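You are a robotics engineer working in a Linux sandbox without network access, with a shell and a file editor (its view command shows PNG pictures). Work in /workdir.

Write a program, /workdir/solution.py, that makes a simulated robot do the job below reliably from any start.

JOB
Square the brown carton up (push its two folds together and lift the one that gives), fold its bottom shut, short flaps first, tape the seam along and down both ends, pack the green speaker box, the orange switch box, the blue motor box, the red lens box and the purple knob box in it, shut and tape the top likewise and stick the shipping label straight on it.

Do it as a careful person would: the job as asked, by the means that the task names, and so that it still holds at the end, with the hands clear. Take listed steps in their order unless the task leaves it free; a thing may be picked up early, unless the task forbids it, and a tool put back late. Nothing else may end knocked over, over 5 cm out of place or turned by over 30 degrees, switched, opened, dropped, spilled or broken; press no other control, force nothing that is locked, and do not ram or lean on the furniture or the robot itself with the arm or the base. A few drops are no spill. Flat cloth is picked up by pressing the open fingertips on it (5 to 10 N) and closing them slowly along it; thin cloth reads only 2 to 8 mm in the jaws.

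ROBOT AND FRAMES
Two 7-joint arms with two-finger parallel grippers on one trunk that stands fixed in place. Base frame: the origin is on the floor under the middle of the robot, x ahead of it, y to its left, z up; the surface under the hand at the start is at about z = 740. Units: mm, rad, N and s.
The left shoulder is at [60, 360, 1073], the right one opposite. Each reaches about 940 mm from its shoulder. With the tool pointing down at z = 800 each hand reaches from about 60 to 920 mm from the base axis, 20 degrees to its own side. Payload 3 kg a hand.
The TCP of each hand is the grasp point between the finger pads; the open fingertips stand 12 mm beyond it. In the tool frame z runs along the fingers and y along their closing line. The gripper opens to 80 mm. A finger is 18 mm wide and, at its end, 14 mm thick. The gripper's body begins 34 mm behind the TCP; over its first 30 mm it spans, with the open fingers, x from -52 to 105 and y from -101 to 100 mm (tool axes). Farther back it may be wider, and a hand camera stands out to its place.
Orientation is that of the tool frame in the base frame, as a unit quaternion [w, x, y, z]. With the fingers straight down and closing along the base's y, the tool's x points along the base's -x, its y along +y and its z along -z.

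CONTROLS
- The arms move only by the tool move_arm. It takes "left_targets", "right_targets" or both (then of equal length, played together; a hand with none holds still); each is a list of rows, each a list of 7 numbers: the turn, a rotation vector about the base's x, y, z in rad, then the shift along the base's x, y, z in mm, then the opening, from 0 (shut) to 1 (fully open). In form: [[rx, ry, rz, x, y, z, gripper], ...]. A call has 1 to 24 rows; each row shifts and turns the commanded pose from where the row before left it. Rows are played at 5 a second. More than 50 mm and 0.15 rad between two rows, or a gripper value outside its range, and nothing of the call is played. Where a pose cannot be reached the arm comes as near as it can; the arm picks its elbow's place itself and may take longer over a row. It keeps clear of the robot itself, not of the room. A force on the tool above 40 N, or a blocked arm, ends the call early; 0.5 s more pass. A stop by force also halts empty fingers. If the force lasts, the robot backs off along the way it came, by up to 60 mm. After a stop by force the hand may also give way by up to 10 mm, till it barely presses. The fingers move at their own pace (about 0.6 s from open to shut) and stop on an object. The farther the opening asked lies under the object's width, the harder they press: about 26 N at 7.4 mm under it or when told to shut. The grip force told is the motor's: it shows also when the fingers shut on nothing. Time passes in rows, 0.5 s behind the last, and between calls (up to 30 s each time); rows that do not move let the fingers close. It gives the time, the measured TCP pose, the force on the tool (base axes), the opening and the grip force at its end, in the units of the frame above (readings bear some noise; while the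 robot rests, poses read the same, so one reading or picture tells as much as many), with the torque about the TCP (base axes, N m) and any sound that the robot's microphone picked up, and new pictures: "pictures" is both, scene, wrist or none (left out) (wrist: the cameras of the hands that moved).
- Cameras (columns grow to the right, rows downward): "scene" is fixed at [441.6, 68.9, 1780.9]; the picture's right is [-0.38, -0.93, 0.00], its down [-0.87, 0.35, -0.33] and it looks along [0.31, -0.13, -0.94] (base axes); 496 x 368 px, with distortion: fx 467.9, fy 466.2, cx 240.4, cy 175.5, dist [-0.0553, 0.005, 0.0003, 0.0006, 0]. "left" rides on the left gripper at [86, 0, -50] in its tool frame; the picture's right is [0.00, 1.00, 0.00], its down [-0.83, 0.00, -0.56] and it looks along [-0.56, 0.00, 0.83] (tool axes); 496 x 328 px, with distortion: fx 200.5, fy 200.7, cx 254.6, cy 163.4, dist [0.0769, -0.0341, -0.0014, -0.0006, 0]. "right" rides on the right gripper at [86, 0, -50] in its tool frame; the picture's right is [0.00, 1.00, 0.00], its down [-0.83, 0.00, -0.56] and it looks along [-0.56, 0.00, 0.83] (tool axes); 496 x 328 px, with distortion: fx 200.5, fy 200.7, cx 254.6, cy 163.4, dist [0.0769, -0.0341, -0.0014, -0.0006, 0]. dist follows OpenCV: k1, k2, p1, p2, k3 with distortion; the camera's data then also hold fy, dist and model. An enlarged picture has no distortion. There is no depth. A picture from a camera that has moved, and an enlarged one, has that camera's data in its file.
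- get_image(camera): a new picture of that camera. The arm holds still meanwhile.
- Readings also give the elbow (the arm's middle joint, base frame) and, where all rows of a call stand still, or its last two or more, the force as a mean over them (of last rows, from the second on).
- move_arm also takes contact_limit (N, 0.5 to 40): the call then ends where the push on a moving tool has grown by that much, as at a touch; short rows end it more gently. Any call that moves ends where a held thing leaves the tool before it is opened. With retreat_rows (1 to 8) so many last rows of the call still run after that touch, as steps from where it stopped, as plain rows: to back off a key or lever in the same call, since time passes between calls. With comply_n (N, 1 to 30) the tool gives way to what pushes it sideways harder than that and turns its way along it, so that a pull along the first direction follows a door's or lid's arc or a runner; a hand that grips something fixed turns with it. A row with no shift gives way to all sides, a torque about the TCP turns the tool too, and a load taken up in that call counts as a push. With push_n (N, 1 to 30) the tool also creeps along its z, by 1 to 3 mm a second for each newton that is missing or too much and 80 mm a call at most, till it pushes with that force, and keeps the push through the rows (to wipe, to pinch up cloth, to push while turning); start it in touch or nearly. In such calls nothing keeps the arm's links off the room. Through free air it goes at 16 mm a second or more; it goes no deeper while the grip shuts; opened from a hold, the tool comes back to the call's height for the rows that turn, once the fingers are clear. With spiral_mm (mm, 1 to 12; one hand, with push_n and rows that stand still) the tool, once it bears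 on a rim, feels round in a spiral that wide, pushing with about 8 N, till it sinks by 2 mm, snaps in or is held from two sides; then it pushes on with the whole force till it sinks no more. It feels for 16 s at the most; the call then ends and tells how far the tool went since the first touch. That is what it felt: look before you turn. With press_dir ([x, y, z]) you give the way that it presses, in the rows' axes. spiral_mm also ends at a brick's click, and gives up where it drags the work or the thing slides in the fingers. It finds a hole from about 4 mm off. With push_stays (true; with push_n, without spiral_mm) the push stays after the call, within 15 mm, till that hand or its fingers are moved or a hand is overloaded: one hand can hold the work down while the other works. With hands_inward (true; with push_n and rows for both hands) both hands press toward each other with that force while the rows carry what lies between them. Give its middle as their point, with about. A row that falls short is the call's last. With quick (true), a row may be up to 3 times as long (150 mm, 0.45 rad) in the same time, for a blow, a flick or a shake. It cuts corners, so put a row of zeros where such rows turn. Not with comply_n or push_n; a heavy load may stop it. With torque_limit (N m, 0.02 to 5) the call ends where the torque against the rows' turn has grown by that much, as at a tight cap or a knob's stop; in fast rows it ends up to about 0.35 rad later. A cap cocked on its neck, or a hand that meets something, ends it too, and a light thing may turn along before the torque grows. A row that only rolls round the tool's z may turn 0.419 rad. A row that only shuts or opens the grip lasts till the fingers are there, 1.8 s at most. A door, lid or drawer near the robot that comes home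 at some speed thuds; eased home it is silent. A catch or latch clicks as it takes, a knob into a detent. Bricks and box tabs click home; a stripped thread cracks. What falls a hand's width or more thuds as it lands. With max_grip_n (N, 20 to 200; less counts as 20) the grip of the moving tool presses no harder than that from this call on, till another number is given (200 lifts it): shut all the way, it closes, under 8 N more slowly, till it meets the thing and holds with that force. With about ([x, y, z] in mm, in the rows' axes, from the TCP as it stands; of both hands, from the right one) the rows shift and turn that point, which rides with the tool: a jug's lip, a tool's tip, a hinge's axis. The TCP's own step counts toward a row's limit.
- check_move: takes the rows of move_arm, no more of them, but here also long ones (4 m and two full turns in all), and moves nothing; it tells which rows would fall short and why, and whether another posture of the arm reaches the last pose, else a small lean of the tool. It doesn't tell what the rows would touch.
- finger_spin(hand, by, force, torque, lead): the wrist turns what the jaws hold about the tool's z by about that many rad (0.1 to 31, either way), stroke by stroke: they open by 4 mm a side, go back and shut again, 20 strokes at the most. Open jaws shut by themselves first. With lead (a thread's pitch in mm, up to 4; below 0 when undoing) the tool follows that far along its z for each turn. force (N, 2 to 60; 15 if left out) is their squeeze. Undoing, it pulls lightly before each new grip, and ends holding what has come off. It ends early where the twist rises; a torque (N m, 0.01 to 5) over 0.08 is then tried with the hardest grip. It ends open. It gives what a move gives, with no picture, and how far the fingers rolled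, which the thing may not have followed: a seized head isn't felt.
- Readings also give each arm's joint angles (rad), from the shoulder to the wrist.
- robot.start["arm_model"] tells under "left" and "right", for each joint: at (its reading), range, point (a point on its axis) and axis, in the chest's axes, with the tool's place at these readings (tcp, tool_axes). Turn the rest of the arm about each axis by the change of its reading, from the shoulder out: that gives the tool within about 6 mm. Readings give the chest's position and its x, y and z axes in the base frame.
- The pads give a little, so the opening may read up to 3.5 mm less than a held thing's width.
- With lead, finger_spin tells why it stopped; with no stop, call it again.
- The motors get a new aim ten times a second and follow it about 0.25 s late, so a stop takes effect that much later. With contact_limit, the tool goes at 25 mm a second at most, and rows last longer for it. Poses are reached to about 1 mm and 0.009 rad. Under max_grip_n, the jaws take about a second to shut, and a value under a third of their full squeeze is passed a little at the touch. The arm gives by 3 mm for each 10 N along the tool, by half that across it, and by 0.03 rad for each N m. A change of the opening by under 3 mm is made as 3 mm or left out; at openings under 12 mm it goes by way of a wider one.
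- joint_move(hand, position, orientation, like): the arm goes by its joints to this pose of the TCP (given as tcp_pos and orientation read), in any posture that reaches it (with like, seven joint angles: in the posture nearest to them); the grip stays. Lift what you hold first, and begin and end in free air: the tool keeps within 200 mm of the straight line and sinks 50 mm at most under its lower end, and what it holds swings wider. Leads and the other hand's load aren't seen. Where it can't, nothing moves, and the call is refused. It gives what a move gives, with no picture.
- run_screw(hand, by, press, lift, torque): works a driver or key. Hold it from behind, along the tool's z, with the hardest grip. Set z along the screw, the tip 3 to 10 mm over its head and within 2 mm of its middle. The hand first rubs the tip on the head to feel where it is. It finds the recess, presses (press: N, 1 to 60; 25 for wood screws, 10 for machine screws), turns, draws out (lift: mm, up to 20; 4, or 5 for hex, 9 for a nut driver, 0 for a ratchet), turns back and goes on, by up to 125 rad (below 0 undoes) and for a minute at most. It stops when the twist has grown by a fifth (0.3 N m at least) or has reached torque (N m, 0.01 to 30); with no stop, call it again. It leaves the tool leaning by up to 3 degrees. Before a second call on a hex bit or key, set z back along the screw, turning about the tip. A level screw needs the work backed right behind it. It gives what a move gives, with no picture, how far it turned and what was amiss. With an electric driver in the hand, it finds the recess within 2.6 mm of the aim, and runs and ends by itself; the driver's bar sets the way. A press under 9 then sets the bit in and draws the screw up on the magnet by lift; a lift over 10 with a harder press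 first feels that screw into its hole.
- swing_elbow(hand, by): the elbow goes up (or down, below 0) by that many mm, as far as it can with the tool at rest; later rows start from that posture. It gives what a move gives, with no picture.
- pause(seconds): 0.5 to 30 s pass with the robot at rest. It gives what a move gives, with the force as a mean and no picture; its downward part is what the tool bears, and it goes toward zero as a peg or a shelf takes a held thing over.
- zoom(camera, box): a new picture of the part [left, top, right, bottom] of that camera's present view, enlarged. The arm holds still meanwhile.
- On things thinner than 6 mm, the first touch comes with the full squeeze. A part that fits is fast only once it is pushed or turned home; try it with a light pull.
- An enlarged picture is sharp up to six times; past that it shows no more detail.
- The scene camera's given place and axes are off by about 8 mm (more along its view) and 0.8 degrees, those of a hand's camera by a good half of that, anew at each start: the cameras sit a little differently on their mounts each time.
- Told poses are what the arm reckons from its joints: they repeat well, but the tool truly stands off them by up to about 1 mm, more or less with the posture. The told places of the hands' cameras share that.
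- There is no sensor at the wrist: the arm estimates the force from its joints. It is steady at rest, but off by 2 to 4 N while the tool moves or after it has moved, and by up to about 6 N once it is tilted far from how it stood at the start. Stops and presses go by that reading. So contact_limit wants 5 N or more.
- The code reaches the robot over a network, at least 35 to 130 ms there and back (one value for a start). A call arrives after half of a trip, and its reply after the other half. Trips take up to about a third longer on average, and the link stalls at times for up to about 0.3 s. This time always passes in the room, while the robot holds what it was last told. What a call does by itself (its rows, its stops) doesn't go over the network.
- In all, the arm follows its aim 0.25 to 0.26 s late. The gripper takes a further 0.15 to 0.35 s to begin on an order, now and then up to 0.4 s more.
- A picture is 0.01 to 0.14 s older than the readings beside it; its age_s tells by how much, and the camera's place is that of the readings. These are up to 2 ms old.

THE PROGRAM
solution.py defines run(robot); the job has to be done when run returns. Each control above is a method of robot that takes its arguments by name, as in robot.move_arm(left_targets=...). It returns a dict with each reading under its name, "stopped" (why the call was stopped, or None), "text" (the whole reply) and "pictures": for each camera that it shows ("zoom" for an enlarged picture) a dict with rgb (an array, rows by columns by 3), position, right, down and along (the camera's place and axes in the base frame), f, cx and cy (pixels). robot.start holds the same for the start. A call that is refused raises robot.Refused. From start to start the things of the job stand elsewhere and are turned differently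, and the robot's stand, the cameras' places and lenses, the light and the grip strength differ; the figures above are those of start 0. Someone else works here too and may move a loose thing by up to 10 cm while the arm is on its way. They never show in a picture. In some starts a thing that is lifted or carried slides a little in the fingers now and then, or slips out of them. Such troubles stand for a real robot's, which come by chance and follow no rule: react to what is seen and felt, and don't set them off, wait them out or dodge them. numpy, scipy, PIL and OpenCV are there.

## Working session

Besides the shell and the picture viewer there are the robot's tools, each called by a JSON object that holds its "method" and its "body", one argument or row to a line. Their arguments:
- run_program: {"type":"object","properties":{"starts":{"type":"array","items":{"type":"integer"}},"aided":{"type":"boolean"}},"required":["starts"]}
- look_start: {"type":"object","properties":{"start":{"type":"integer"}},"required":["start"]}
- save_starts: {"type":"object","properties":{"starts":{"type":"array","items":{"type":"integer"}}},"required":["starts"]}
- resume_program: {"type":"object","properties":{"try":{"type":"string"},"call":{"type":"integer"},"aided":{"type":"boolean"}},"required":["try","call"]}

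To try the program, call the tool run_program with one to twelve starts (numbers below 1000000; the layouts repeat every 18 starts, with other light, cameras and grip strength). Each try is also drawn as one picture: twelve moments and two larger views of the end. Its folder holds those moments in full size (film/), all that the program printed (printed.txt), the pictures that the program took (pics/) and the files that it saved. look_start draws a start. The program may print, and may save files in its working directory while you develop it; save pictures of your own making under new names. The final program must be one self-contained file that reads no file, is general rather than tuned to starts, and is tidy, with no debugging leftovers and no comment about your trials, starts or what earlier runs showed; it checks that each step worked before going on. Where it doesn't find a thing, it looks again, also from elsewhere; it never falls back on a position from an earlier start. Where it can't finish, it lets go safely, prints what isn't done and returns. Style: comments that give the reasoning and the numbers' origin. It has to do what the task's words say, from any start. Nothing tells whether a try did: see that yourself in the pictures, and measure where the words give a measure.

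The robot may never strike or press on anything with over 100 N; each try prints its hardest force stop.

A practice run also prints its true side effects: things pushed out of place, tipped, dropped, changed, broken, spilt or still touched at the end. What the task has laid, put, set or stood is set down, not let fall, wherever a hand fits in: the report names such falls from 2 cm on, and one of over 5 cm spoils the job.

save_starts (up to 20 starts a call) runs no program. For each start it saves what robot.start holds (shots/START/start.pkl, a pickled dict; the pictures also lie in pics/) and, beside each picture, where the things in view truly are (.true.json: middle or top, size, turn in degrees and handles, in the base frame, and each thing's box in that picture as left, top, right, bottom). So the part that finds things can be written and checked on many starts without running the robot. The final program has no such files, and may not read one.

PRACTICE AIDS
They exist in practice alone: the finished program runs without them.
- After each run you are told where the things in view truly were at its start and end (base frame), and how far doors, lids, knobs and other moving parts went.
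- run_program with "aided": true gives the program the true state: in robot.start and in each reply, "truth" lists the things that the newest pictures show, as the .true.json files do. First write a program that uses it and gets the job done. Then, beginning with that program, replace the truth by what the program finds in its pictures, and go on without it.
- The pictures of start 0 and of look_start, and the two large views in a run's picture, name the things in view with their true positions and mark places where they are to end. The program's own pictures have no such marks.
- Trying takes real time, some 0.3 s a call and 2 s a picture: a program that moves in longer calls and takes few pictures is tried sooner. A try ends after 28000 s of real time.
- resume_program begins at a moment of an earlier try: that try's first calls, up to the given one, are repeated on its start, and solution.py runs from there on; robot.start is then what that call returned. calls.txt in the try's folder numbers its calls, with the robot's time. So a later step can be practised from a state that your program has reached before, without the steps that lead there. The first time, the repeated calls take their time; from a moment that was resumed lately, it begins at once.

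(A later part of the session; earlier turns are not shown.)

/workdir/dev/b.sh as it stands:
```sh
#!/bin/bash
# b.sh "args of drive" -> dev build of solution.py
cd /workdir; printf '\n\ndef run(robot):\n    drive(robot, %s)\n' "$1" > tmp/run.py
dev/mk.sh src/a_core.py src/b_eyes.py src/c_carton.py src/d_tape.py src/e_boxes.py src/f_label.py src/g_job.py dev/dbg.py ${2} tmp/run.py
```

```bash
cd /workdir && for k in 1 12; do python3 tmp/p5.py $k 2>&1 | grep -v "^== step" | cut -c1-150; done; python3 dev/final.py; dev/b.sh "0, 99"; tail -3 solution.py
```

```text
tip_over:241 clear 213 (37,37) | l mar 0.12(q5) sig 0.223 err 0 ey 273 low 814 [ 0.35  0.46  0.17  2.53 -2.74  1.46  1.44] | r mar 0.09(q5) sig 0.221 
tip_over:242 clear 147 (37,37) | l mar 0.13(q5) sig 0.223 err 0 ey 271 low 814 [ 0.38  0.49  0.21  2.48 -2.68  1.45  1.4 ] | r mar 0.11(q5) sig 0.221 
grasp_box:206 clear 495 (36,37) | l mar 0.35(q6) sig 0.054 err 0 ey 363 low 898 [ 0.1   0.39 -0.07  2.56 -0.28 -0.22 -2.94]
put:153 clear 176 (36,37) | l mar 0.35(q6) sig 0.048 err 0 ey 367 low 898 [ 0.43  0.54  0.13  1.84 -0.74  0.22 -1.41]
press_label:67 clear 22 (37,23) | l mar 0.83(q6) sig 0.113 err 0 ey 271 low 910 [ 0.33  0.54  0.31  2.    1.77  0.26 -2.28]
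tip_over:241 clear 213 (37,37) | l mar 0.12(q5) sig 0.223 err 0 ey 273 low 814 [ 0.35  0.46  0.17  2.53 -2.74  1.46  1.44] | r mar 0.09(q5) sig 0.221 
tip_over:242 clear 147 (37,37) | l mar 0.13(q5) sig 0.223 err 0 ey 271 low 814 [ 0.38  0.49  0.21  2.48 -2.68  1.45  1.4 ] | r mar 0.11(q5) sig 0.221 
press_label:67 clear 22 (37,23) | l mar 0.83(q6) sig 0.113 err 0 ey 271 low 910 [ 0.33  0.54  0.31  2.    1.77  0.26 -2.28]
undefined: []
unused: ['run', '_']
1966 lines; longest 125 ; over 130: 0
words: ['start', 'runs', 'run']

def run(robot):
    drive(robot, 0, 99)
```

{"method": "run_program", "body": {
  "starts": [4014,4015,4016,4017,4019,4021,4023,4025,4026,4027,4028,4030],
  "aided": false
}}

```text
start 4014: the program ran to its end; ended at 1617 s after 907 calls; force stops 0; side effects: none; picture: runs/079_start4014/film.png
truly, at the start (base frame, mm): brown carton middle [664.0, -163.0, 742.0], turned -75.0 degrees; green speaker box middle [774.0, 307.0, 757.0], turned 7.0 degrees; brown carton inside top [621.0, -174.0, 818.0], turned -75.0 degrees; orange switch box middle [644.0, 31.0, 757.0], turned 52.0 degrees; blue motor box middle [907.0, 166.0, 757.0], turned -106.0 degrees; red lens box middle [731.0, 175.0, 757.0], turned 62.0 degrees; purple knob box middle [832.0, 66.0, 757.0], turned 175.0 degrees; shipping label middle [943.0, -450.0, 815.0], turned -88.0 degrees; brown carton front bottom flap middle [578.0, -185.0, 742.0], turned to 0.0 degrees (shut 90.0, open 0.0); brown carton left bottom flap middle [573.0, -150.0, 748.0], turned to 0.0 degrees (shut 90.0, open 0.0); brown carton back bottom flap middle [617.0, -330.0, 751.0], turned to 0.0 degrees (shut 90.0, open 0.0); brown carton left wall middle [655.0, -129.0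, 748.0], turned to 2.0 degrees (shut 90.0, open 0.0); brown carton back wall middle [702.0, -307.0, 751.0], turned to 178.0 degrees (shut 90.0, open 0.0); brown carton left top flap middle [737.0, -107.0, 748.0], turned to 0.0 degrees (shut 90.0, open 0.0); brown carton front top flap middle [750.0, -140.0, 742.0], turned to 0.0 degrees (shut 90.0, open 0.0); brown carton back top flap middle [788.0, -285.0, 751.0], turned to 0.0 degrees (shut 90.0, open 0.0)
truly, at the end (base frame, mm): brown carton middle [730.0, 29.0, 792.0], turned -65.0 degrees; shipping label middle [630.0, -22.0, 845.0], turned 25.0 degrees; brown carton right top flap middle [691.0, -73.0, 839.0], turned to 89.7 degrees (shut 90.0, open 0.0); brown carton left top flap middle [632.0, 62.0, 839.0], turned to 89.7 degrees (shut 90.0, open 0.0); brown carton right wall middle [708.0, -107.0, 792.0], turned to 88.0 degrees (shut 90.0, open 0.0); brown carton left wall middle [615.0, 97.0, 792.0], turned to 88.0 degrees (shut 90.0, open 0.0); brown carton back top flap middle [627.0, -24.0, 843.0], turned to 89.9 degrees (shut 90.0, open 0.0); brown carton front top flap middle [696.0, 13.0, 843.0], turned to 89.9 degrees (shut 90.0, open 0.0); brown carton back wall middle [593.0, -39.0, 792.0], turned to 92.0 degrees (shut 90.0, open 0.0); leaflet middle [1006.0, -157.0, 873.0], turned -87.0 degrees; label feeder middle [969.0, -450.0, 777.0], turned -88.0 degrees; red tape gun middle [739.0, -636.0, 769.0], turned 12.0 degrees
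truly, parts that move: brown carton front bottom flap turns from 90 (shut) to 0 (open) degrees: 0 at the start, -0.1 to 90.3 on the way, 90 at the end; brown carton left bottom flap turns from 90 (shut) to 0 (open) degrees: 0 at the start, 0 to 148.8 on the way, 89.7 at the end; brown carton back bottom flap turns from 90 (shut) to 0 (open) degrees: 0 at the start, -2.3 to 90.3 on the way, 90 at the end; brown carton left wall turns from 90 (shut) to 0 (open) degrees: 2 at the start, 2 to 135 on the way, 88 at the end; brown carton back wall turns from 90 (shut) to 0 (open) degrees: 178 at the start, 45 to 178 on the way, 92 at the end; brown carton left top flap turns from 90 (shut) to 0 (open) degrees: 0 at the start, -107.8 to 107.2 on the way, 89.7 at the end; brown carton front top flap turns from 90 (shut) to 0 (open) degrees: 0 at the start, -90.8 to 90 on the way, 89.9 at the end; brown carton back top flap turns from 90 (shut) to 0 (open) degrees: 0 at the start, -90.4 to 90 on the way, 89.9 at the end
Drawing back: the purple box has moved
Drawing back: (stopped in row 5 (left hand): the held thing left the tool; the commanded pose is now the measured one)
DONE []

start 4015: the program ran to its end; ended at 1509 s after 837 calls; force stops 0; side effects: none; picture: runs/079_start4015/film.png
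truly, at the start (base frame, mm): brown carton middle [700.0, 15.0, 742.0], turned -90.0 degrees; green speaker box middle [620.0, 202.0, 757.0], turned -87.0 degrees; brown carton inside top [655.0, 15.0, 818.0], turned -90.0 degrees; orange switch box middle [566.0, 315.0, 757.0], turned -7.0 degrees; blue motor box middle [828.0, 326.0, 757.0], turned 119.0 degrees; red lens box middle [712.0, 330.0, 757.0], turned -42.0 degrees; purple knob box middle [797.0, 166.0, 757.0], turned -8.0 degrees; shipping label middle [870.0, -295.0, 815.0], turned -90.0 degrees; brown carton back wall middle [700.0, -135.0, 751.0], turned to 178.0 degrees (shut 90.0, open 0.0); brown carton back bottom flap middle [611.0, -135.0, 751.0], turned to 0.0 degrees (shut 90.0, open 0.0); brown carton back top flap middle [789.0, -135.0, 751.0], turned to 0.0 degrees (shut 90.0, open 0.0); brown carton front bottom flap middle [611.0, 15.0, 742.0], turned to 0.0 degrees (shut 90.0, open 0.0); brown carton left wall middle [700.0, 50.0, 748.0], turned to 2.0 degrees (shut 90.0, open 0.0); brown carton left bottom flap middle [615.0, 50.0, 748.0], turned to 0.0 degrees (shut 90.0, open 0.0); brown carton front top flap middle [789.0, 15.0, 742.0], turned to 0.0 degrees (shut 90.0, open 0.0); brown carton left top flap middle [785.0, 50.0, 748.0], turned to 0.0 degrees (shut 90.0, open 0.0)
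truly, at the end (base frame, mm): brown carton middle [704.0, 28.0, 792.0], turned -66.0 degrees; shipping label middle [603.0, -22.0, 845.0], turned 24.0 degrees; brown carton right top flap middle [664.0, -73.0, 839.0], turned to 89.7 degrees (shut 90.0, open 0.0); red tape gun middle [676.0, -454.0, 769.0], turned 11.0 degrees; brown carton right wall middle [681.0, -108.0, 792.0], turned to 88.0 degrees (shut 90.0, open 0.0); brown carton left top flap middle [606.0, 62.0, 839.0], turned to 89.7 degrees (shut 90.0, open 0.0); brown carton left wall middle [589.0, 96.0, 792.0], turned to 88.0 degrees (shut 90.0, open 0.0); brown carton back top flap middle [601.0, -24.0, 843.0], turned to 90.0 degrees (shut 90.0, open 0.0); brown carton front top flap middle [669.0, 12.0, 843.0], turned to 89.9 degrees (shut 90.0, open 0.0); label feeder middle [896.0, -295.0, 777.0], turned -90.0 degrees; brown carton back wall middle [566.0, -39.0, 792.0], turned to 92.0 degrees (shut 90.0, open 0.0)
truly, parts that move: brown carton back wall turns from 90 (shut) to 0 (open) degrees: 178 at the start, 45 to 178 on the way, 92 at the end; brown carton back bottom flap turns from 90 (shut) to 0 (open) degrees: 0 at the start, -2.2 to 90.3 on the way, 90 at the end; brown carton back top flap turns from 90 (shut) to 0 (open) degrees: 0 at the start, -91.6 to 90 on the way, 90 at the end; brown carton front bottom flap turns from 90 (shut) to 0 (open) degrees: 0 at the start, 0 to 90.3 on the way, 90 at the end; brown carton left wall turns from 90 (shut) to 0 (open) degrees: 2 at the start, 2 to 135 on the way, 88 at the end; brown carton left bottom flap turns from 90 (shut) to 0 (open) degrees: 0 at the start, 0 to 149.4 on the way, 89.7 at the end; brown carton front top flap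 turns from 90 (shut) to 0 (open) degrees: 0 at the start, -91.7 to 90 on the way, 89.9 at the end; brown carton left top flap turns from 90 (shut) to 0 (open) degrees: 0 at the start, -109.3 to 107.3 on the way, 89.7 at the end
DONE []

start 4016: the program ran to its end; ended at 1456 s after 812 calls; force stops 0; side effects: none; picture: runs/079_start4016/film.png
truly, at the start (base frame, mm): brown carton middle [737.0, -64.0, 742.0], turned -94.0 degrees; green speaker box middle [706.0, 217.0, 757.0], turned -163.0 degrees; brown carton inside top [692.0, -61.0, 818.0], turned -94.0 degrees; orange switch box middle [719.0, 319.0, 757.0], turned 108.0 degrees; blue motor box middle [561.0, 273.0, 757.0], turned 92.0 degrees; red lens box middle [591.0, 173.0, 757.0], turned 9.0 degrees; purple knob box middle [834.0, 213.0, 757.0], turned -97.0 degrees; shipping label middle [908.0, -352.0, 815.0], turned -80.0 degrees; brown carton back bottom flap middle [639.0, -208.0, 751.0], turned to 0.0 degrees (shut 90.0, open 0.0); brown carton front bottom flap middle [648.0, -58.0, 742.0], turned to 0.0 degrees (shut 90.0, open 0.0); brown carton left bottom flap middle [654.0, -23.0, 748.0], turned to 0.0 degrees (shut 90.0, open 0.0); brown carton back wall middle [727.0, -214.0, 751.0], turned to 178.0 degrees (shut 90.0, open 0.0); brown carton left wall middle [739.0, -29.0, 748.0], turned to 2.0 degrees (shut 90.0, open 0.0); brown carton back top flap middle [816.0, -219.0, 751.0], turned to 0.0 degrees (shut 90.0, open 0.0); brown carton front top flap middle [826.0, -70.0, 742.0], turned to 0.0 degrees (shut 90.0, open 0.0); brown carton left top flap middle [824.0, -35.0, 748.0], turned to 0.0 degrees (shut 90.0, open 0.0)
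truly, at the end (base frame, mm): brown carton middle [729.0, 27.0, 792.0], turned -66.0 degrees; shipping label middle [627.0, -23.0, 846.0], turned 24.0 degrees; brown carton right top flap middle [688.0, -74.0, 839.0], turned to 89.7 degrees (shut 90.0, open 0.0); brown carton left top flap middle [631.0, 62.0, 839.0], turned to 89.7 degrees (shut 90.0, open 0.0); brown carton right wall middle [705.0, -108.0, 792.0], turned to 88.0 degrees (shut 90.0, open 0.0); brown carton left wall middle [615.0, 97.0, 792.0], turned to 88.0 degrees (shut 90.0, open 0.0); brown carton back top flap middle [626.0, -24.0, 844.0], turned to 89.3 degrees (shut 90.0, open 0.0); brown carton front top flap middle [694.0, 12.0, 844.0], turned to 89.1 degrees (shut 90.0, open 0.0); red tape gun middle [682.0, -543.0, 769.0], turned 17.0 degrees; brown carton back wall middle [591.0, -39.0, 792.0], turned to 92.0 degrees (shut 90.0, open 0.0); label feeder middle [933.0, -347.0, 777.0], turned -80.0 degrees
truly, parts that move: brown carton back bottom flap turns from 90 (shut) to 0 (open) degrees: 0 at the start, -2.3 to 90.4 on the way, 90 at the end; brown carton front bottom flap turns from 90 (shut) to 0 (open) degrees: 0 at the start, 0 to 90.3 on the way, 90 at the end; brown carton left bottom flap turns from 90 (shut) to 0 (open) degrees: 0 at the start, 0 to 147.1 on the way, 89.7 at the end; brown carton back wall turns from 90 (shut) to 0 (open) degrees: 178 at the start, 45 to 178 on the way, 92 at the end; brown carton left wall turns from 90 (shut) to 0 (open) degrees: 2 at the start, 2 to 135 on the way, 88 at the end; brown carton back top flap turns from 90 (shut) to 0 (open) degrees: 0 at the start, -90.3 to 89.3 on the way, 89.3 at the end; brown carton front top flap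 turns from 90 (shut) to 0 (open) degrees: 0 at the start, -91 to 89.3 on the way, 89.1 at the end; brown carton left top flap turns from 90 (shut) to 0 (open) degrees: 0 at the start, -109.1 to 107.3 on the way, 89.7 at the end
DONE []

start 4017: the program ran to its end; ended at 2096 s after 1207 calls; force stops 0; side effects: none; picture: runs/079_start4017/film.png
truly, at the start (base frame, mm): brown carton middle [660.0, -35.0, 742.0], turned -92.0 degrees; green speaker box middle [651.0, 144.0, 757.0], turned -73.0 degrees; brown carton inside top [615.0, -34.0, 818.0], turned -92.0 degrees; orange switch box middle [777.0, 283.0, 757.0], turned 9.0 degrees; blue motor box middle [630.0, 250.0, 757.0], turned -9.0 degrees; red lens box middle [625.0, 378.0, 757.0], turned -11.0 degrees; purple knob box middle [786.0, 170.0, 757.0], turned -60.0 degrees; shipping label middle [887.0, -343.0, 815.0], turned -88.0 degrees; brown carton back wall middle [656.0, -185.0, 751.0], turned to 178.0 degrees (shut 90.0, open 0.0); brown carton back bottom flap middle [567.0, -182.0, 751.0], turned to 0.0 degrees (shut 90.0, open 0.0); brown carton back top flap middle [745.0, -187.0, 751.0], turned to 0.0 degrees (shut 90.0, open 0.0); brown carton front bottom flap middle [571.0, -32.0, 742.0], turned to 0.0 degrees (shut 90.0, open 0.0); brown carton left wall middle [661.0, 0.0, 748.0], turned to 2.0 degrees (shut 90.0, open 0.0); brown carton left bottom flap middle [576.0, 3.0, 748.0], turned to 0.0 degrees (shut 90.0, open 0.0); brown carton front top flap middle [749.0, -37.0, 742.0], turned to 0.0 degrees (shut 90.0, open 0.0); brown carton left top flap middle [746.0, -2.0, 748.0], turned to 0.0 degrees (shut 90.0, open 0.0)
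truly, at the end (base frame, mm): brown carton middle [590.0, -37.0, 792.0], turned 114.0 degrees; green speaker box middle [648.0, 80.0, 764.0], turned -160.0 degrees; brown carton inside top [661.0, -7.0, 748.0], turned 114.0 degrees; orange switch box middle [697.0, -64.0, 764.0], turned 18.0 degrees; blue motor box middle [676.0, 9.0, 760.0], turned 18.0 degrees; red lens box middle [654.0, 64.0, 798.0], turned 19.0 degrees; purple knob box middle [693.0, -50.0, 798.0], turned -162.0 degrees; shipping label middle [887.0, -343.0, 815.0], turned -88.0 degrees; brown carton front top flap middle [563.0, -50.0, 867.0], turned to -51.9 degrees (shut 90.0, open 0.0); brown carton right top flap middle [631.0, 64.0, 840.0], turned to 88.7 degrees (shut 90.0, open 0.0); brown carton back top flap middle [702.0, 18.0, 868.0], turned to 50.1 degrees (shut 90.0, open 0.0); brown carton left top flap middle [688.0, -72.0, 842.0], turned to 85.0 degrees (shut 90.0, open 0.0); brown carton right wall middle [614.0, 99.0, 792.0], turned to 87.5 degrees (shut 90.0, open 0.0); brown carton left wall middle [704.0, -106.0, 792.0], turned to 87.5 degrees (shut 90.0, open 0.0); brown carton back wall middle [728.0, 30.0, 792.0], turned to 92.5 degrees (shut 90.0, open 0.0); brown carton right bottom flap middle [631.0, 64.0, 745.0], turned to 89.7 degrees (shut 90.0, open 0.0)
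truly, parts that move: brown carton back wall turns from 90 (shut) to 0 (open) degrees: 178 at the start, 45 to 178 on the way, 92.5 at the end; brown carton back bottom flap turns from 90 (shut) to 0 (open) degrees: 0 at the start, -2.2 to 90.3 on the way, 90 at the end; brown carton back top flap turns from 90 (shut) to 0 (open) degrees: 0 at the start, -94.3 to 90.3 on the way, 50.1 at the end; brown carton front bottom flap turns from 90 (shut) to 0 (open) degrees: 0 at the start, -1.5 to 90.3 on the way, 90 at the end; brown carton left wall turns from 90 (shut) to 0 (open) degrees: 2 at the start, 2 to 135 on the way, 87.5 at the end; brown carton left bottom flap turns from 90 (shut) to 0 (open) degrees: 0 at the start, 0 to 145.4 on the way, 89.7 at the end; brown carton front top flap turns from 90 (shut) to 0 (open) degrees: 0 at the start, -91.9 to 1.4 on the way, -51.9 at the end; brown carton left top flap turns from 90 (shut) to 0 (open) degrees: 0 at the start, -109.5 to 107.3 on the way, 85 at the end
Drawing back: (stopped in row 11 (right hand): the held thing left the tool; the commanded pose is now the measured one)
Drawing back: (stopped in row 7 (left hand): the held thing left the tool; the commanded pose is now the measured one)
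Drawing back: (stopped in row 9 (right hand): the held thing left the tool; the commanded pose is now the measured one)
Drawing back: the carton has moved
Drawing back: (stopped in row 4 (right hand): the held thing left the tool; the commanded pose is now the measured one)
Drawing back: the carton has moved
Drawing back: (stopped in row 5 (right hand): the held thing left the tool; the commanded pose is now the measured one)
Drawing back: the carton has moved
Drawing back: the carton has moved
TROUBLE 1207 Trouble('the tape does not hold') [('tape', 1889), ('tape_half', 1884)]

start 4019: the program ran to its end; ended at 1502 s after 839 calls; force stops 0; side effects: none; picture: runs/079_start4019/film.png
truly, at the start (base frame, mm): brown carton middle [694.0, -45.0, 742.0], turned -95.0 degrees; green speaker box middle [584.0, 207.0, 757.0], turned 38.0 degrees; brown carton inside top [649.0, -41.0, 818.0], turned -95.0 degrees; orange switch box middle [600.0, 322.0, 757.0], turned -83.0 degrees; blue motor box middle [692.0, 162.0, 757.0], turned 10.0 degrees; red lens box middle [702.0, 268.0, 757.0], turned -7.0 degrees; purple knob box middle [821.0, 277.0, 757.0], turned -45.0 degrees; shipping label middle [897.0, -354.0, 815.0], turned -86.0 degrees; brown carton back bottom flap middle [592.0, -187.0, 751.0], turned to 0.0 degrees (shut 90.0, open 0.0); brown carton back wall middle [681.0, -194.0, 751.0], turned to 178.0 degrees (shut 90.0, open 0.0); brown carton front bottom flap middle [605.0, -37.0, 742.0], turned to 0.0 degrees (shut 90.0, open 0.0); brown carton left bottom flap middle [612.0, -3.0, 748.0], turned to 0.0 degrees (shut 90.0, open 0.0); brown carton back top flap middle [769.0, -202.0, 751.0], turned to 0.0 degrees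 (shut 90.0, open 0.0); brown carton left wall middle [697.0, -10.0, 748.0], turned to 2.0 degrees (shut 90.0, open 0.0); brown carton front top flap middle [782.0, -52.0, 742.0], turned to 0.0 degrees (shut 90.0, open 0.0); brown carton left top flap middle [781.0, -17.0, 748.0], turned to 0.0 degrees (shut 90.0, open 0.0)
truly, at the end (base frame, mm): brown carton middle [729.0, 28.0, 792.0], turned -66.0 degrees; shipping label middle [629.0, -20.0, 845.0], turned 23.0 degrees; brown carton right top flap middle [688.0, -73.0, 839.0], turned to 89.7 degrees (shut 90.0, open 0.0); brown carton left top flap middle [631.0, 63.0, 839.0], turned to 89.7 degrees (shut 90.0, open 0.0); brown carton right wall middle [705.0, -107.0, 792.0], turned to 88.0 degrees (shut 90.0, open 0.0); brown carton left wall middle [614.0, 97.0, 792.0], turned to 88.0 degrees (shut 90.0, open 0.0); brown carton back top flap middle [625.0, -23.0, 843.0], turned to 89.9 degrees (shut 90.0, open 0.0); brown carton front top flap middle [694.0, 13.0, 843.0], turned to 89.9 degrees (shut 90.0, open 0.0); brown carton back wall middle [590.0, -38.0, 792.0], turned to 92.0 degrees (shut 90.0, open 0.0); label feeder middle [923.0, -352.0, 777.0], turned -86.0 degrees; red tape gun middle [743.0, -544.0, 769.0], turned -1.0 degrees; leaflet middle [953.0, -36.0, 873.0], turned -85.0 degrees
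truly, parts that move: brown carton back bottom flap turns from 90 (shut) to 0 (open) degrees: 0 at the start, -2.3 to 90.3 on the way, 90 at the end; brown carton back wall turns from 90 (shut) to 0 (open) degrees: 178 at the start, 45 to 178 on the way, 92 at the end; brown carton front bottom flap turns from 90 (shut) to 0 (open) degrees: 0 at the start, 0 to 90.3 on the way, 90 at the end; brown carton left bottom flap turns from 90 (shut) to 0 (open) degrees: 0 at the start, 0 to 150.3 on the way, 89.7 at the end; brown carton back top flap turns from 90 (shut) to 0 (open) degrees: 0 at the start, -91 to 90.1 on the way, 89.9 at the end; brown carton left wall turns from 90 (shut) to 0 (open) degrees: 2 at the start, 2 to 135 on the way, 88 at the end; brown carton front top flap turns from 90 (shut) to 0 (open) degrees: 0 at the start, -91.1 to 90.2 on the way, 89.9 at the end; brown carton left top flap turns from 90 (shut) to 0 (open) degrees: 0 at the start, -108.8 to 107.2 on the way, 89.7 at the end
DONE []

start 4021: the program ran to its end; ended at 1488 s after 843 calls; force stops 0; side effects: none; picture: runs/079_start4021/film.png
truly, at the start (base frame, mm): brown carton middle [672.0, 37.0, 742.0], turned -91.0 degrees; green speaker box middle [613.0, 223.0, 757.0], turned -65.0 degrees; brown carton inside top [628.0, 37.0, 818.0], turned -91.0 degrees; orange switch box middle [602.0, 334.0, 757.0], turned -34.0 degrees; blue motor box middle [733.0, 201.0, 757.0], turned -168.0 degrees; red lens box middle [712.0, 387.0, 757.0], turned 113.0 degrees; purple knob box middle [868.0, 366.0, 757.0], turned 147.0 degrees; shipping label middle [894.0, -304.0, 815.0], turned -87.0 degrees; brown carton back bottom flap middle [582.0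, -112.0, 751.0], turned to 0.0 degrees (shut 90.0, open 0.0); brown carton back wall middle [671.0, -113.0, 751.0], turned to 178.0 degrees (shut 90.0, open 0.0); brown carton front bottom flap middle [583.0, 37.0, 742.0], turned to 0.0 degrees (shut 90.0, open 0.0); brown carton left bottom flap middle [588.0, 73.0, 748.0], turned to 0.0 degrees (shut 90.0, open 0.0); brown carton back top flap middle [760.0, -114.0, 751.0], turned to 0.0 degrees (shut 90.0, open 0.0); brown carton left wall middle [673.0, 72.0, 748.0], turned to 2.0 degrees (shut 90.0, open 0.0); brown carton front top flap middle [761.0, 36.0, 742.0], turned to 0.0 degrees (shut 90.0, open 0.0); brown carton left top flap middle [758.0, 71.0, 748.0], turned to 0.0 degrees (shut 90.0, open 0.0)
truly, at the end (base frame, mm): brown carton middle [728.0, 29.0, 792.0], turned -66.0 degrees; shipping label middle [624.0, -22.0, 846.0], turned 25.0 degrees; brown carton right top flap middle [687.0, -72.0, 839.0], turned to 89.7 degrees (shut 90.0, open 0.0); brown carton left top flap middle [630.0, 64.0, 839.0], turned to 89.6 degrees (shut 90.0, open 0.0); brown carton right wall middle [703.0, -107.0, 792.0], turned to 88.1 degrees (shut 90.0, open 0.0); brown carton left wall middle [614.0, 98.0, 792.0], turned to 88.1 degrees (shut 90.0, open 0.0); brown carton back top flap middle [624.0, -22.0, 844.0], turned to 89.1 degrees (shut 90.0, open 0.0); red tape gun middle [778.0, -469.0, 769.0], turned 5.0 degrees; brown carton front top flap middle [693.0, 13.0, 844.0], turned to 88.9 degrees (shut 90.0, open 0.0); label feeder middle [920.0, -303.0, 777.0], turned -87.0 degrees; brown carton back wall middle [589.0, -37.0, 792.0], turned to 91.9 degrees (shut 90.0, open 0.0)
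truly, parts that move: brown carton back bottom flap turns from 90 (shut) to 0 (open) degrees: 0 at the start, -2.2 to 90.4 on the way, 90 at the end; brown carton back wall turns from 90 (shut) to 0 (open) degrees: 178 at the start, 45 to 178 on the way, 91.9 at the end; brown carton front bottom flap turns from 90 (shut) to 0 (open) degrees: 0 at the start, 0 to 90.3 on the way, 90 at the end; brown carton left bottom flap turns from 90 (shut) to 0 (open) degrees: 0 at the start, 0 to 147.7 on the way, 89.7 at the end; brown carton back top flap turns from 90 (shut) to 0 (open) degrees: 0 at the start, -91.5 to 89.1 on the way, 89.1 at the end; brown carton left wall turns from 90 (shut) to 0 (open) degrees: 2 at the start, 2 to 135 on the way, 88.1 at the end; brown carton front top flap turns from 90 (shut) to 0 (open) degrees: 0 at the start, -91.4 to 89 on the way, 88.9 at the end; brown carton left top flap turns from 90 (shut) to 0 (open) degrees: 0 at the start, -108.2 to 106.6 on the way, 89.6 at the end
DONE []

start 4023: the program ran to its end; ended at 256 s after 141 calls; force stops 0; side effects: none; picture: runs/079_start4023/film.png
truly, at the start (base frame, mm): brown carton middle [682.0, -68.0, 742.0], turned -77.0 degrees; green speaker box middle [624.0, 160.0, 757.0], turned 40.0 degrees; brown carton inside top [639.0, -77.0, 818.0], turned -77.0 degrees; orange switch box middle [859.0, 228.0, 757.0], turned 3.0 degrees; blue motor box middle [717.0, 139.0, 757.0], turned -88.0 degrees; red lens box middle [755.0, 339.0, 757.0], turned -88.0 degrees; purple knob box middle [834.0, 114.0, 757.0], turned 76.0 degrees; shipping label middle [947.0, -366.0, 815.0], turned -105.0 degrees; brown carton back bottom flap middle [628.0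, -233.0, 751.0], turned to 0.0 degrees (shut 90.0, open 0.0); brown carton back wall middle [715.0, -214.0, 751.0], turned to 178.0 degrees (shut 90.0, open 0.0); brown carton front bottom flap middle [596.0, -87.0, 742.0], turned to 0.0 degrees (shut 90.0, open 0.0); brown carton left bottom flap middle [592.0, -52.0, 748.0], turned to 0.0 degrees (shut 90.0, open 0.0); brown carton left wall middle [675.0, -33.0, 748.0], turned to 2.0 degrees (shut 90.0, open 0.0); brown carton back top flap middle [802.0, -194.0, 751.0], turned to 0.0 degrees (shut 90.0, open 0.0); brown carton front top flap middle [769.0, -48.0, 742.0], turned to 0.0 degrees (shut 90.0, open 0.0); brown carton left top flap middle [757.0, -15.0, 748.0], turned to 0.0 degrees (shut 90.0, open 0.0)
truly, at the end (base frame, mm): brown carton middle [682.0, -68.0, 742.0], turned -77.0 degrees; green speaker box middle [626.0, 378.0, 757.0], turned 25.0 degrees; brown carton inside top [639.0, -77.0, 818.0], turned -77.0 degrees; orange switch box middle [837.0, 278.0, 757.0], turned 8.0 degrees; blue motor box middle [726.0, 368.0, 757.0], turned -156.0 degrees; red lens box middle [815.0, 379.0, 757.0], turned -155.0 degrees; purple knob box middle [762.0, 283.0, 775.0], turned 30.0 degrees; shipping label middle [947.0, -366.0, 815.0], turned -105.0 degrees; brown carton back bottom flap middle [628.0, -233.0, 751.0], turned to 0.0 degrees (shut 90.0, open 0.0); brown carton back wall middle [715.0, -214.0, 751.0], turned to 178.0 degrees (shut 90.0, open 0.0); brown carton back top flap middle [802.0, -194.0, 751.0], turned to 0.0 degrees (shut 90.0, open 0.0); red tape gun middle [723.0, -505.0, 769.0], turned 10.0 degrees; brown carton front bottom flap middle [596.0, -87.0, 742.0], turned to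 0.0 degrees (shut 90.0, open 0.0); brown carton left bottom flap middle [592.0, -52.0, 748.0], turned to 0.0 degrees (shut 90.0, open 0.0); brown carton left wall middle [675.0, -33.0, 748.0], turned to 2.0 degrees (shut 90.0, open 0.0); brown carton front top flap middle [769.0, -48.0, 742.0], turned to 0.0 degrees (shut 90.0, open 0.0)
truly, parts that move: brown carton back bottom flap turns from 90 (shut) to 0 (open) degrees: 0 at the start, 0 to 0 on the way, 0 at the end; brown carton back wall turns from 90 (shut) to 0 (open) degrees: 178 at the start, 178 to 178 on the way, 178 at the end; brown carton front bottom flap turns from 90 (shut) to 0 (open) degrees: 0 at the start, 0 to 0 on the way, 0 at the end; brown carton left bottom flap turns from 90 (shut) to 0 (open) degrees: 0 at the start, 0 to 0 on the way, 0 at the end; brown carton left wall turns from 90 (shut) to 0 (open) degrees: 2 at the start, 2 to 2 on the way, 2 at the end; brown carton back top flap turns from 90 (shut) to 0 (open) degrees: 0 at the start, 0 to 0 on the way, 0 at the end; brown carton front top flap turns from 90 (shut) to 0 (open) degrees: 0 at the start, 0 to 0 on the way, 0 at the end; brown carton left top flap turns from 90 (shut) to 0 (open) degrees: 0 at the start, 0 to 0 on the way, 0 at the end
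Drawing back: there is no room to put the boxes aside
Drawing back: there is no room to put the boxes aside
Drawing back: there is no room to put the boxes aside
Drawing back: there is no room to put the boxes aside
Drawing back: there is no room to put the boxes aside
Drawing back: there is no room to put the boxes aside
Drawing back: there is no room to put the boxes aside
Drawing back: there is no room to put the boxes aside
Drawing back: there is no room to put the boxes aside
Drawing back: there is no room to put the boxes aside
TROUBLE 141 Trouble('the boxes could not be put aside') [('clear_the_spot', 1672), ('must', 1561)]

start 4025: the program ran to its end; ended at 1499 s after 830 calls; force stops 0; side effects: none; picture: runs/079_start4025/film.png
truly, at the start (base frame, mm): brown carton middle [671.0, -11.0, 742.0], turned -84.0 degrees; green speaker box middle [598.0, 265.0, 757.0], turned 11.0 degrees; brown carton inside top [627.0, -16.0, 818.0], turned -84.0 degrees; orange switch box middle [605.0, 402.0, 757.0], turned -121.0 degrees; blue motor box middle [729.0, 189.0, 757.0], turned 13.0 degrees; red lens box middle [740.0, 351.0, 757.0], turned 83.0 degrees; purple knob box middle [822.0, 241.0, 757.0], turned -89.0 degrees; shipping label middle [904.0, -318.0, 815.0], turned -104.0 degrees; brown carton front bottom flap middle [583.0, -20.0, 742.0], turned to 0.0 degrees (shut 90.0, open 0.0); brown carton back bottom flap middle [598.0, -170.0, 751.0], turned to 0.0 degrees (shut 90.0, open 0.0); brown carton left bottom flap middle [583.0, 15.0, 748.0], turned to 0.0 degrees (shut 90.0, open 0.0); brown carton back wall middle [687.0, -160.0, 751.0], turned to 178.0 degrees (shut 90.0, open 0.0); brown carton left wall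 middle [668.0, 24.0, 748.0], turned to 2.0 degrees (shut 90.0, open 0.0); brown carton left top flap middle [752.0, 32.0, 748.0], turned to 0.0 degrees (shut 90.0, open 0.0); brown carton front top flap middle [760.0, -2.0, 742.0], turned to 0.0 degrees (shut 90.0, open 0.0); brown carton back top flap middle [775.0, -151.0, 751.0], turned to 0.0 degrees (shut 90.0, open 0.0)
truly, at the end (base frame, mm): brown carton middle [730.0, 28.0, 792.0], turned -66.0 degrees; shipping label middle [626.0, -21.0, 845.0], turned 24.0 degrees; brown carton right top flap middle [689.0, -73.0, 839.0], turned to 89.7 degrees (shut 90.0, open 0.0); brown carton left top flap middle [632.0, 63.0, 839.0], turned to 89.7 degrees (shut 90.0, open 0.0); brown carton right wall middle [706.0, -107.0, 792.0], turned to 88.1 degrees (shut 90.0, open 0.0); red tape gun middle [676.0, -479.0, 769.0], turned 11.0 degrees; brown carton left wall middle [616.0, 97.0, 792.0], turned to 88.1 degrees (shut 90.0, open 0.0); brown carton back top flap middle [627.0, -23.0, 843.0], turned to 90.0 degrees (shut 90.0, open 0.0); brown carton front top flap middle [695.0, 13.0, 843.0], turned to 89.9 degrees (shut 90.0, open 0.0); brown carton back wall middle [592.0, -38.0, 792.0], turned to 91.9 degrees (shut 90.0, open 0.0); label feeder middle [929.0, -324.0, 777.0], turned -104.0 degrees
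truly, parts that move: brown carton front bottom flap turns from 90 (shut) to 0 (open) degrees: 0 at the start, 0 to 90.3 on the way, 90 at the end; brown carton back bottom flap turns from 90 (shut) to 0 (open) degrees: 0 at the start, -2.2 to 90.3 on the way, 90 at the end; brown carton left bottom flap turns from 90 (shut) to 0 (open) degrees: 0 at the start, 0 to 147.3 on the way, 89.7 at the end; brown carton back wall turns from 90 (shut) to 0 (open) degrees: 178 at the start, 45 to 178 on the way, 91.9 at the end; brown carton left wall turns from 90 (shut) to 0 (open) degrees: 2 at the start, 2 to 135 on the way, 88.1 at the end; brown carton left top flap turns from 90 (shut) to 0 (open) degrees: 0 at the start, -108.8 to 107.1 on the way, 89.7 at the end; brown carton front top flap turns from 90 (shut) to 0 (open) degrees: 0 at the start, -91.4 to 90 on the way, 89.9 at the end; brown carton back top flap turns from 90 (shut) to 0 (open) degrees: 0 at the start, -90.4 to 90 on the way, 90 at the end
DONE []

start 4026: the program ran to its end; ended at 1695 s after 917 calls; force stops 0; side effects: none; picture: runs/079_start4026/film.png
truly, at the start (base frame, mm): brown carton middle [700.0, 65.0, 742.0], turned -90.0 degrees; green speaker box middle [649.0, 310.0, 757.0], turned -117.0 degrees; brown carton inside top [655.0, 65.0, 818.0], turned -90.0 degrees; orange switch box middle [640.0, 418.0, 757.0], turned 77.0 degrees; blue motor box middle [837.0, 366.0, 757.0], turned 125.0 degrees; red lens box middle [758.0, 228.0, 757.0], turned -175.0 degrees; purple knob box middle [539.0, 319.0, 757.0], turned 87.0 degrees; shipping label middle [870.0, -245.0, 815.0], turned -90.0 degrees; brown carton back bottom flap middle [611.0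, -85.0, 751.0], turned to 0.0 degrees (shut 90.0, open 0.0); brown carton left bottom flap middle [615.0, 100.0, 748.0], turned to 0.0 degrees (shut 90.0, open 0.0); brown carton front bottom flap middle [611.0, 65.0, 742.0], turned to 0.0 degrees (shut 90.0, open 0.0); brown carton back wall middle [700.0, -85.0, 751.0], turned to 178.0 degrees (shut 90.0, open 0.0); brown carton left wall middle [700.0, 100.0, 748.0], turned to 2.0 degrees (shut 90.0, open 0.0); brown carton back top flap middle [789.0, -85.0, 751.0], turned to 0.0 degrees (shut 90.0, open 0.0); brown carton left top flap middle [785.0, 100.0, 748.0], turned to 0.0 degrees (shut 90.0, open 0.0)
truly, at the end (base frame, mm): brown carton middle [705.0, 27.0, 792.0], turned -66.0 degrees; shipping label middle [603.0, -23.0, 845.0], turned 24.0 degrees; red tape gun middle [675.0, -405.0, 769.0], turned 10.0 degrees; brown carton right top flap middle [665.0, -74.0, 839.0], turned to 89.8 degrees (shut 90.0, open 0.0); brown carton right wall middle [681.0, -108.0, 792.0], turned to 88.0 degrees (shut 90.0, open 0.0); brown carton left top flap middle [607.0, 62.0, 839.0], turned to 89.8 degrees (shut 90.0, open 0.0); brown carton left wall middle [590.0, 96.0, 792.0], turned to 88.0 degrees (shut 90.0, open 0.0); brown carton back top flap middle [601.0, -24.0, 843.0], turned to 90.1 degrees (shut 90.0, open 0.0); brown carton front top flap middle [670.0, 12.0, 843.0], turned to 90.1 degrees (shut 90.0, open 0.0); label feeder middle [896.0, -245.0, 777.0], turned -90.0 degrees; brown carton back wall middle [567.0, -40.0, 792.0], turned to 92.0 degrees (shut 90.0, open 0.0)
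truly, parts that move: brown carton back bottom flap turns from 90 (shut) to 0 (open) degrees: 0 at the start, -2.2 to 90.4 on the way, 90 at the end; brown carton left bottom flap turns from 90 (shut) to 0 (open) degrees: 0 at the start, 0 to 147.3 on the way, 89.7 at the end; brown carton front bottom flap turns from 90 (shut) to 0 (open) degrees: 0 at the start, 0 to 90.3 on the way, 90 at the end; brown carton back wall turns from 90 (shut) to 0 (open) degrees: 178 at the start, 45 to 178 on the way, 92 at the end; brown carton left wall turns from 90 (shut) to 0 (open) degrees: 2 at the start, 2 to 135 on the way, 88 at the end; brown carton back top flap turns from 90 (shut) to 0 (open) degrees: 0 at the start, -91.5 to 90.3 on the way, 90.1 at the end; brown carton left top flap turns from 90 (shut) to 0 (open) degrees: 0 at the start, -109.9 to 107.5 on the way, 89.8 at the end; brown carton front top flap turns from 90 (shut) to 0 (open) degrees: 0 at the start, -92.1 to 90.3 on the way, 90.1 at the end
Drawing back: the red box has moved
Drawing back: (stopped in row 22 (right hand): the held thing left the tool; the commanded pose is now the measured one)
DONE []

start 4027: the program ran to its end; ended at 1729 s after 959 calls; force stops 0; side effects: none; picture: runs/079_start4027/film.png
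truly, at the start (base frame, mm): brown carton middle [739.0, -133.0, 742.0], turned -100.0 degrees; green speaker box middle [760.0, 55.0, 757.0], turned 113.0 degrees; brown carton inside top [695.0, -125.0, 818.0], turned -100.0 degrees; orange switch box middle [642.0, 131.0, 757.0], turned -104.0 degrees; blue motor box middle [794.0, 196.0, 757.0], turned 159.0 degrees; red lens box middle [679.0, 335.0, 757.0], turned 7.0 degrees; purple knob box middle [903.0, 185.0, 757.0], turned -176.0 degrees; shipping label middle [947.0, -395.0, 815.0], turned -90.0 degrees; brown carton back bottom flap middle [624.0, -264.0, 751.0], turned to 0.0 degrees (shut 90.0, open 0.0); brown carton back wall middle [712.0, -280.0, 751.0], turned to 178.0 degrees (shut 90.0, open 0.0); brown carton back top flap middle [799.0, -296.0, 751.0], turned to 0.0 degrees (shut 90.0, open 0.0); brown carton front bottom flap middle [651.0, -117.0, 742.0], turned to 0.0 degrees (shut 90.0, open 0.0); brown carton left bottom flap middle [661.0, -83.0, 748.0], turned to 0.0 degrees (shut 90.0, open 0.0); brown carton left wall middle [745.0, -98.0, 748.0], turned to 2.0 degrees (shut 90.0, open 0.0); brown carton front top flap middle [826.0, -149.0, 742.0], turned to 0.0 degrees (shut 90.0, open 0.0); red tape gun middle [786.0, -568.0, 769.0], turned -3.0 degrees
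truly, at the end (base frame, mm): brown carton middle [728.0, 28.0, 792.0], turned -66.0 degrees; shipping label middle [628.0, -19.0, 846.0], turned 25.0 degrees; brown carton right top flap middle [688.0, -73.0, 839.0], turned to 89.7 degrees (shut 90.0, open 0.0); brown carton left top flap middle [630.0, 63.0, 839.0], turned to 89.7 degrees (shut 90.0, open 0.0); brown carton right wall middle [704.0, -108.0, 792.0], turned to 88.3 degrees (shut 90.0, open 0.0); brown carton left wall middle [613.0, 97.0, 792.0], turned to 88.3 degrees (shut 90.0, open 0.0); brown carton back top flap middle [624.0, -23.0, 843.0], turned to 89.5 degrees (shut 90.0, open 0.0); brown carton front top flap middle [693.0, 12.0, 844.0], turned to 89.2 degrees (shut 90.0, open 0.0); brown carton back wall middle [589.0, -38.0, 792.0], turned to 91.7 degrees (shut 90.0, open 0.0); red tape gun middle [786.0, -562.0, 769.0], turned -2.0 degrees; label feeder middle [973.0, -395.0, 777.0], turned -90.0 degrees
truly, parts that move: brown carton back bottom flap turns from 90 (shut) to 0 (open) degrees: 0 at the start, -2.3 to 90.4 on the way, 90 at the end; brown carton back wall turns from 90 (shut) to 0 (open) degrees: 178 at the start, 45 to 178 on the way, 91.7 at the end; brown carton back top flap turns from 90 (shut) to 0 (open) degrees: 0 at the start, -89.9 to 89.5 on the way, 89.5 at the end; brown carton front bottom flap turns from 90 (shut) to 0 (open) degrees: 0 at the start, 0 to 90.4 on the way, 90 at the end; brown carton left bottom flap turns from 90 (shut) to 0 (open) degrees: 0 at the start, 0 to 150.7 on the way, 89.7 at the end; brown carton left wall turns from 90 (shut) to 0 (open) degrees: 2 at the start, 2 to 135 on the way, 88.3 at the end; brown carton front top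 flap turns from 90 (shut) to 0 (open) degrees: 0 at the start, -91.7 to 90 on the way, 89.2 at the end; brown carton left top flap turns from 90 (shut) to 0 (open) degrees: 0 at the start, -109.6 to 106.6 on the way, 89.7 at the end
Drawing back: the blue box has moved
Drawing back: (stopped in row 2 (left hand): the held thing left the tool; the commanded pose is now the measured one)
Drawing back: (stopped in row 16 (right hand): the held thing left the tool; the commanded pose is now the measured one)
DONE []

start 4028: the program ran to its end; ended at 1806 s after 1064 calls; force stops 0; side effects: none; picture: runs/079_start4028/film.png
truly, at the start (base frame, mm): brown carton middle [701.0, -19.0, 742.0], turned -104.0 degrees; green speaker box middle [806.0, 150.0, 757.0], turned -12.0 degrees; brown carton inside top [658.0, -8.0, 818.0], turned -104.0 degrees; orange switch box middle [634.0, 316.0, 757.0], turned -6.0 degrees; blue motor box middle [706.0, 162.0, 757.0], turned 3.0 degrees; red lens box middle [720.0, 312.0, 757.0], turned -85.0 degrees; purple knob box middle [809.0, 262.0, 757.0], turned 82.0 degrees; shipping label middle [870.0, -295.0, 815.0], turned -90.0 degrees; brown carton back bottom flap middle [578.0, -142.0, 751.0], turned to 0.0 degrees (shut 90.0, open 0.0); brown carton back wall middle [664.0, -164.0, 751.0], turned to 178.0 degrees (shut 90.0, open 0.0); brown carton front bottom flap middle [615.0, 3.0, 742.0], turned to 0.0 degrees (shut 90.0, open 0.0); brown carton left bottom flap middle [628.0, 36.0, 748.0], turned to 0.0 degrees (shut 90.0, open 0.0); brown carton left wall middle [710.0, 15.0, 748.0], turned to 2.0 degrees (shut 90.0, open 0.0); brown carton back top flap middle [750.0, -186.0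, 751.0], turned to 0.0 degrees (shut 90.0, open 0.0); brown carton front top flap middle [788.0, -41.0, 742.0], turned to 0.0 degrees (shut 90.0, open 0.0); brown carton left top flap middle [792.0, -6.0, 748.0], turned to 0.0 degrees (shut 90.0, open 0.0)
truly, at the end (base frame, mm): brown carton middle [705.0, 29.0, 792.0], turned -66.0 degrees; shipping label middle [603.0, -22.0, 845.0], turned 25.0 degrees; brown carton right top flap middle [665.0, -73.0, 839.0], turned to 89.7 degrees (shut 90.0, open 0.0); red tape gun middle [672.0, -457.0, 769.0], turned 10.0 degrees; brown carton right wall middle [682.0, -107.0, 792.0], turned to 87.9 degrees (shut 90.0, open 0.0); brown carton left top flap middle [606.0, 62.0, 839.0], turned to 89.7 degrees (shut 90.0, open 0.0); brown carton left wall middle [589.0, 96.0, 792.0], turned to 87.9 degrees (shut 90.0, open 0.0); brown carton back top flap middle [602.0, -24.0, 843.0], turned to 90.0 degrees (shut 90.0, open 0.0); brown carton front top flap middle [670.0, 13.0, 843.0], turned to 89.8 degrees (shut 90.0, open 0.0); label feeder middle [896.0, -295.0, 777.0], turned -90.0 degrees; brown carton back wall middle [567.0, -39.0, 792.0], turned to 92.1 degrees (shut 90.0, open 0.0)
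truly, parts that move: brown carton back bottom flap turns from 90 (shut) to 0 (open) degrees: 0 at the start, -2.3 to 90.3 on the way, 90 at the end; brown carton back wall turns from 90 (shut) to 0 (open) degrees: 178 at the start, 45 to 178 on the way, 92.1 at the end; brown carton front bottom flap turns from 90 (shut) to 0 (open) degrees: 0 at the start, 0 to 90.3 on the way, 90 at the end; brown carton left bottom flap turns from 90 (shut) to 0 (open) degrees: 0 at the start, 0 to 146.1 on the way, 89.7 at the end; brown carton left wall turns from 90 (shut) to 0 (open) degrees: 2 at the start, 2 to 135 on the way, 87.9 at the end; brown carton back top flap turns from 90 (shut) to 0 (open) degrees: 0 at the start, -91.6 to 90 on the way, 90 at the end; brown carton front top flap turns from 90 (shut) to 0 (open) degrees: 0 at the start, -91.7 to 90 on the way, 89.8 at the end; brown carton left top flap turns from 90 (shut) to 0 (open) degrees: 0 at the start, -109.2 to 107.4 on the way, 89.7 at the end
Drawing back: (stopped in row 5 (right hand): the held thing left the tool; the commanded pose is now the measured one)
Drawing back: (stopped in row 15 (right hand): the held thing left the tool; the commanded pose is now the measured one)
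Drawing back: (stopped in row 19 (right hand): the held thing left the tool; the commanded pose is now the measured one)
DONE []

start 4030: the program ran to its end; ended at 1524 s after 831 calls; force stops 2, the hardest at 40 N; side effects: none; picture: runs/079_start4030/film.png
truly, at the start (base frame, mm): brown carton middle [656.0, -82.0, 742.0], turned -99.0 degrees; green speaker box middle [635.0, 120.0, 757.0], turned 47.0 degrees; brown carton inside top [612.0, -75.0, 818.0], turned -99.0 degrees; orange switch box middle [585.0, 264.0, 757.0], turned -46.0 degrees; blue motor box middle [756.0, 99.0, 757.0], turned -124.0 degrees; red lens box middle [746.0, 335.0, 757.0], turned -9.0 degrees; purple knob box middle [918.0, 186.0, 757.0], turned -120.0 degrees; shipping label middle [925.0, -417.0, 815.0], turned -97.0 degrees; brown carton back wall middle [633.0, -230.0, 751.0], turned to 178.0 degrees (shut 90.0, open 0.0); brown carton back bottom flap middle [546.0, -217.0, 751.0], turned to 0.0 degrees (shut 90.0, open 0.0); brown carton right wall middle [628.0, -265.0, 744.0], turned to 2.0 degrees (shut 90.0, open 0.0); brown carton back top flap middle [721.0, -244.0, 751.0], turned to 0.0 degrees (shut 90.0, open 0.0); brown carton right bottom flap middle [544.0, -252.0, 744.0], turned to -0.0 degrees (shut 90.0, open 0.0); brown carton right top flap middle [712.0, -278.0, 744.0], turned to -0.0 degrees (shut 90.0, open 0.0); brown carton left wall middle [662.0, -47.0, 748.0], turned to 2.0 degrees (shut 90.0, open 0.0); brown carton front bottom flap middle [568.0, -68.0, 742.0], turned to 0.0 degrees (shut 90.0, open 0.0)
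truly, at the end (base frame, mm): brown carton middle [564.0, -64.0, 793.0], turned 110.0 degrees; green speaker box middle [625.0, 49.0, 764.0], turned 22.0 degrees; brown carton inside top [636.0, -38.0, 748.0], turned 110.0 degrees; orange switch box middle [666.0, -12.0, 760.0], turned -160.0 degrees; blue motor box middle [719.0, 237.0, 757.0], turned -160.0 degrees; purple knob box middle [817.0, 229.0, 757.0], turned -155.0 degrees; shipping label middle [925.0, -417.0, 815.0], turned -97.0 degrees; brown carton back top flap middle [741.0, 7.0, 847.0], turned to -83.4 degrees (shut 90.0, open 0.0); brown carton front top flap middle [536.0, -75.0, 868.0], turned to -50.5 degrees (shut 90.0, open 0.0); brown carton left top flap middle [686.0, -171.0, 857.0], turned to -61.7 degrees (shut 90.0, open 0.0); brown carton right top flap middle [582.0, 104.0, 851.0], turned to -72.7 degrees (shut 90.0, open 0.0); brown carton back wall middle [706.0, -6.0, 792.0], turned to 92.6 degrees (shut 90.0, open 0.0); brown carton right wall middle [596.0, 70.0, 793.0], turned to 87.4 degrees (shut 90.0, open 0.0); brown carton left wall middle [673.0, -140.0, 793.0], turned to 87.4 degrees (shut 90.0, open 0.0); brown carton back bottom flap middle [670.0, -19.0, 742.0], turned to 89.9 degrees (shut 90.0, open 0.0); brown carton front bottom flap middle [600.0, -51.0, 742.0], turned to 90.0 degrees (shut 90.0, open 0.0)
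truly, parts that move: brown carton back wall turns from 90 (shut) to 0 (open) degrees: 178 at the start, 45 to 178 on the way, 92.6 at the end; brown carton back bottom flap turns from 90 (shut) to 0 (open) degrees: 0 at the start, -2.3 to 90.4 on the way, 89.9 at the end; brown carton right wall turns from 90 (shut) to 0 (open) degrees: 2 at the start, 2 to 135 on the way, 87.4 at the end; brown carton back top flap turns from 90 (shut) to 0 (open) degrees: 0 at the start, -152.9 to 1.5 on the way, -83.4 at the end; brown carton right bottom flap turns from 90 (shut) to 0 (open) degrees: -0 at the start, -0 to 154 on the way, 89.7 at the end; brown carton right top flap turns from 90 (shut) to 0 (open) degrees: -0 at the start, -138.5 to -0 on the way, -72.7 at the end; brown carton left wall turns from 90 (shut) to 0 (open) degrees: 2 at the start, 2 to 103.9 on the way, 87.4 at the end; brown carton front bottom flap turns from 90 (shut) to 0 (open) degrees: 0 at the start, 0 to 90.3 on the way, 90 at the end
Drawing back: the green box has moved
Drawing back: (stopped in row 10 (left hand): the held thing left the tool; the commanded pose is now the measured one)
Drawing back: (stopped in row 10 (left hand): the held thing left the tool; the commanded pose is now the measured one)
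Drawing back: (stopped in row 1 (left hand): the force on the tool passed its limit at 40 N (the readings are from after the stop); the commanded pos
Drawing back: something in the carton is in the box's way
Drawing back: something in the carton is in the box's way
Drawing back: something in the carton is in the box's way
TROUBLE 831 Trouble('the blue box could not be packed') [('pack', 1707), ('pack_box', 1701), ('must', 1561)]
```

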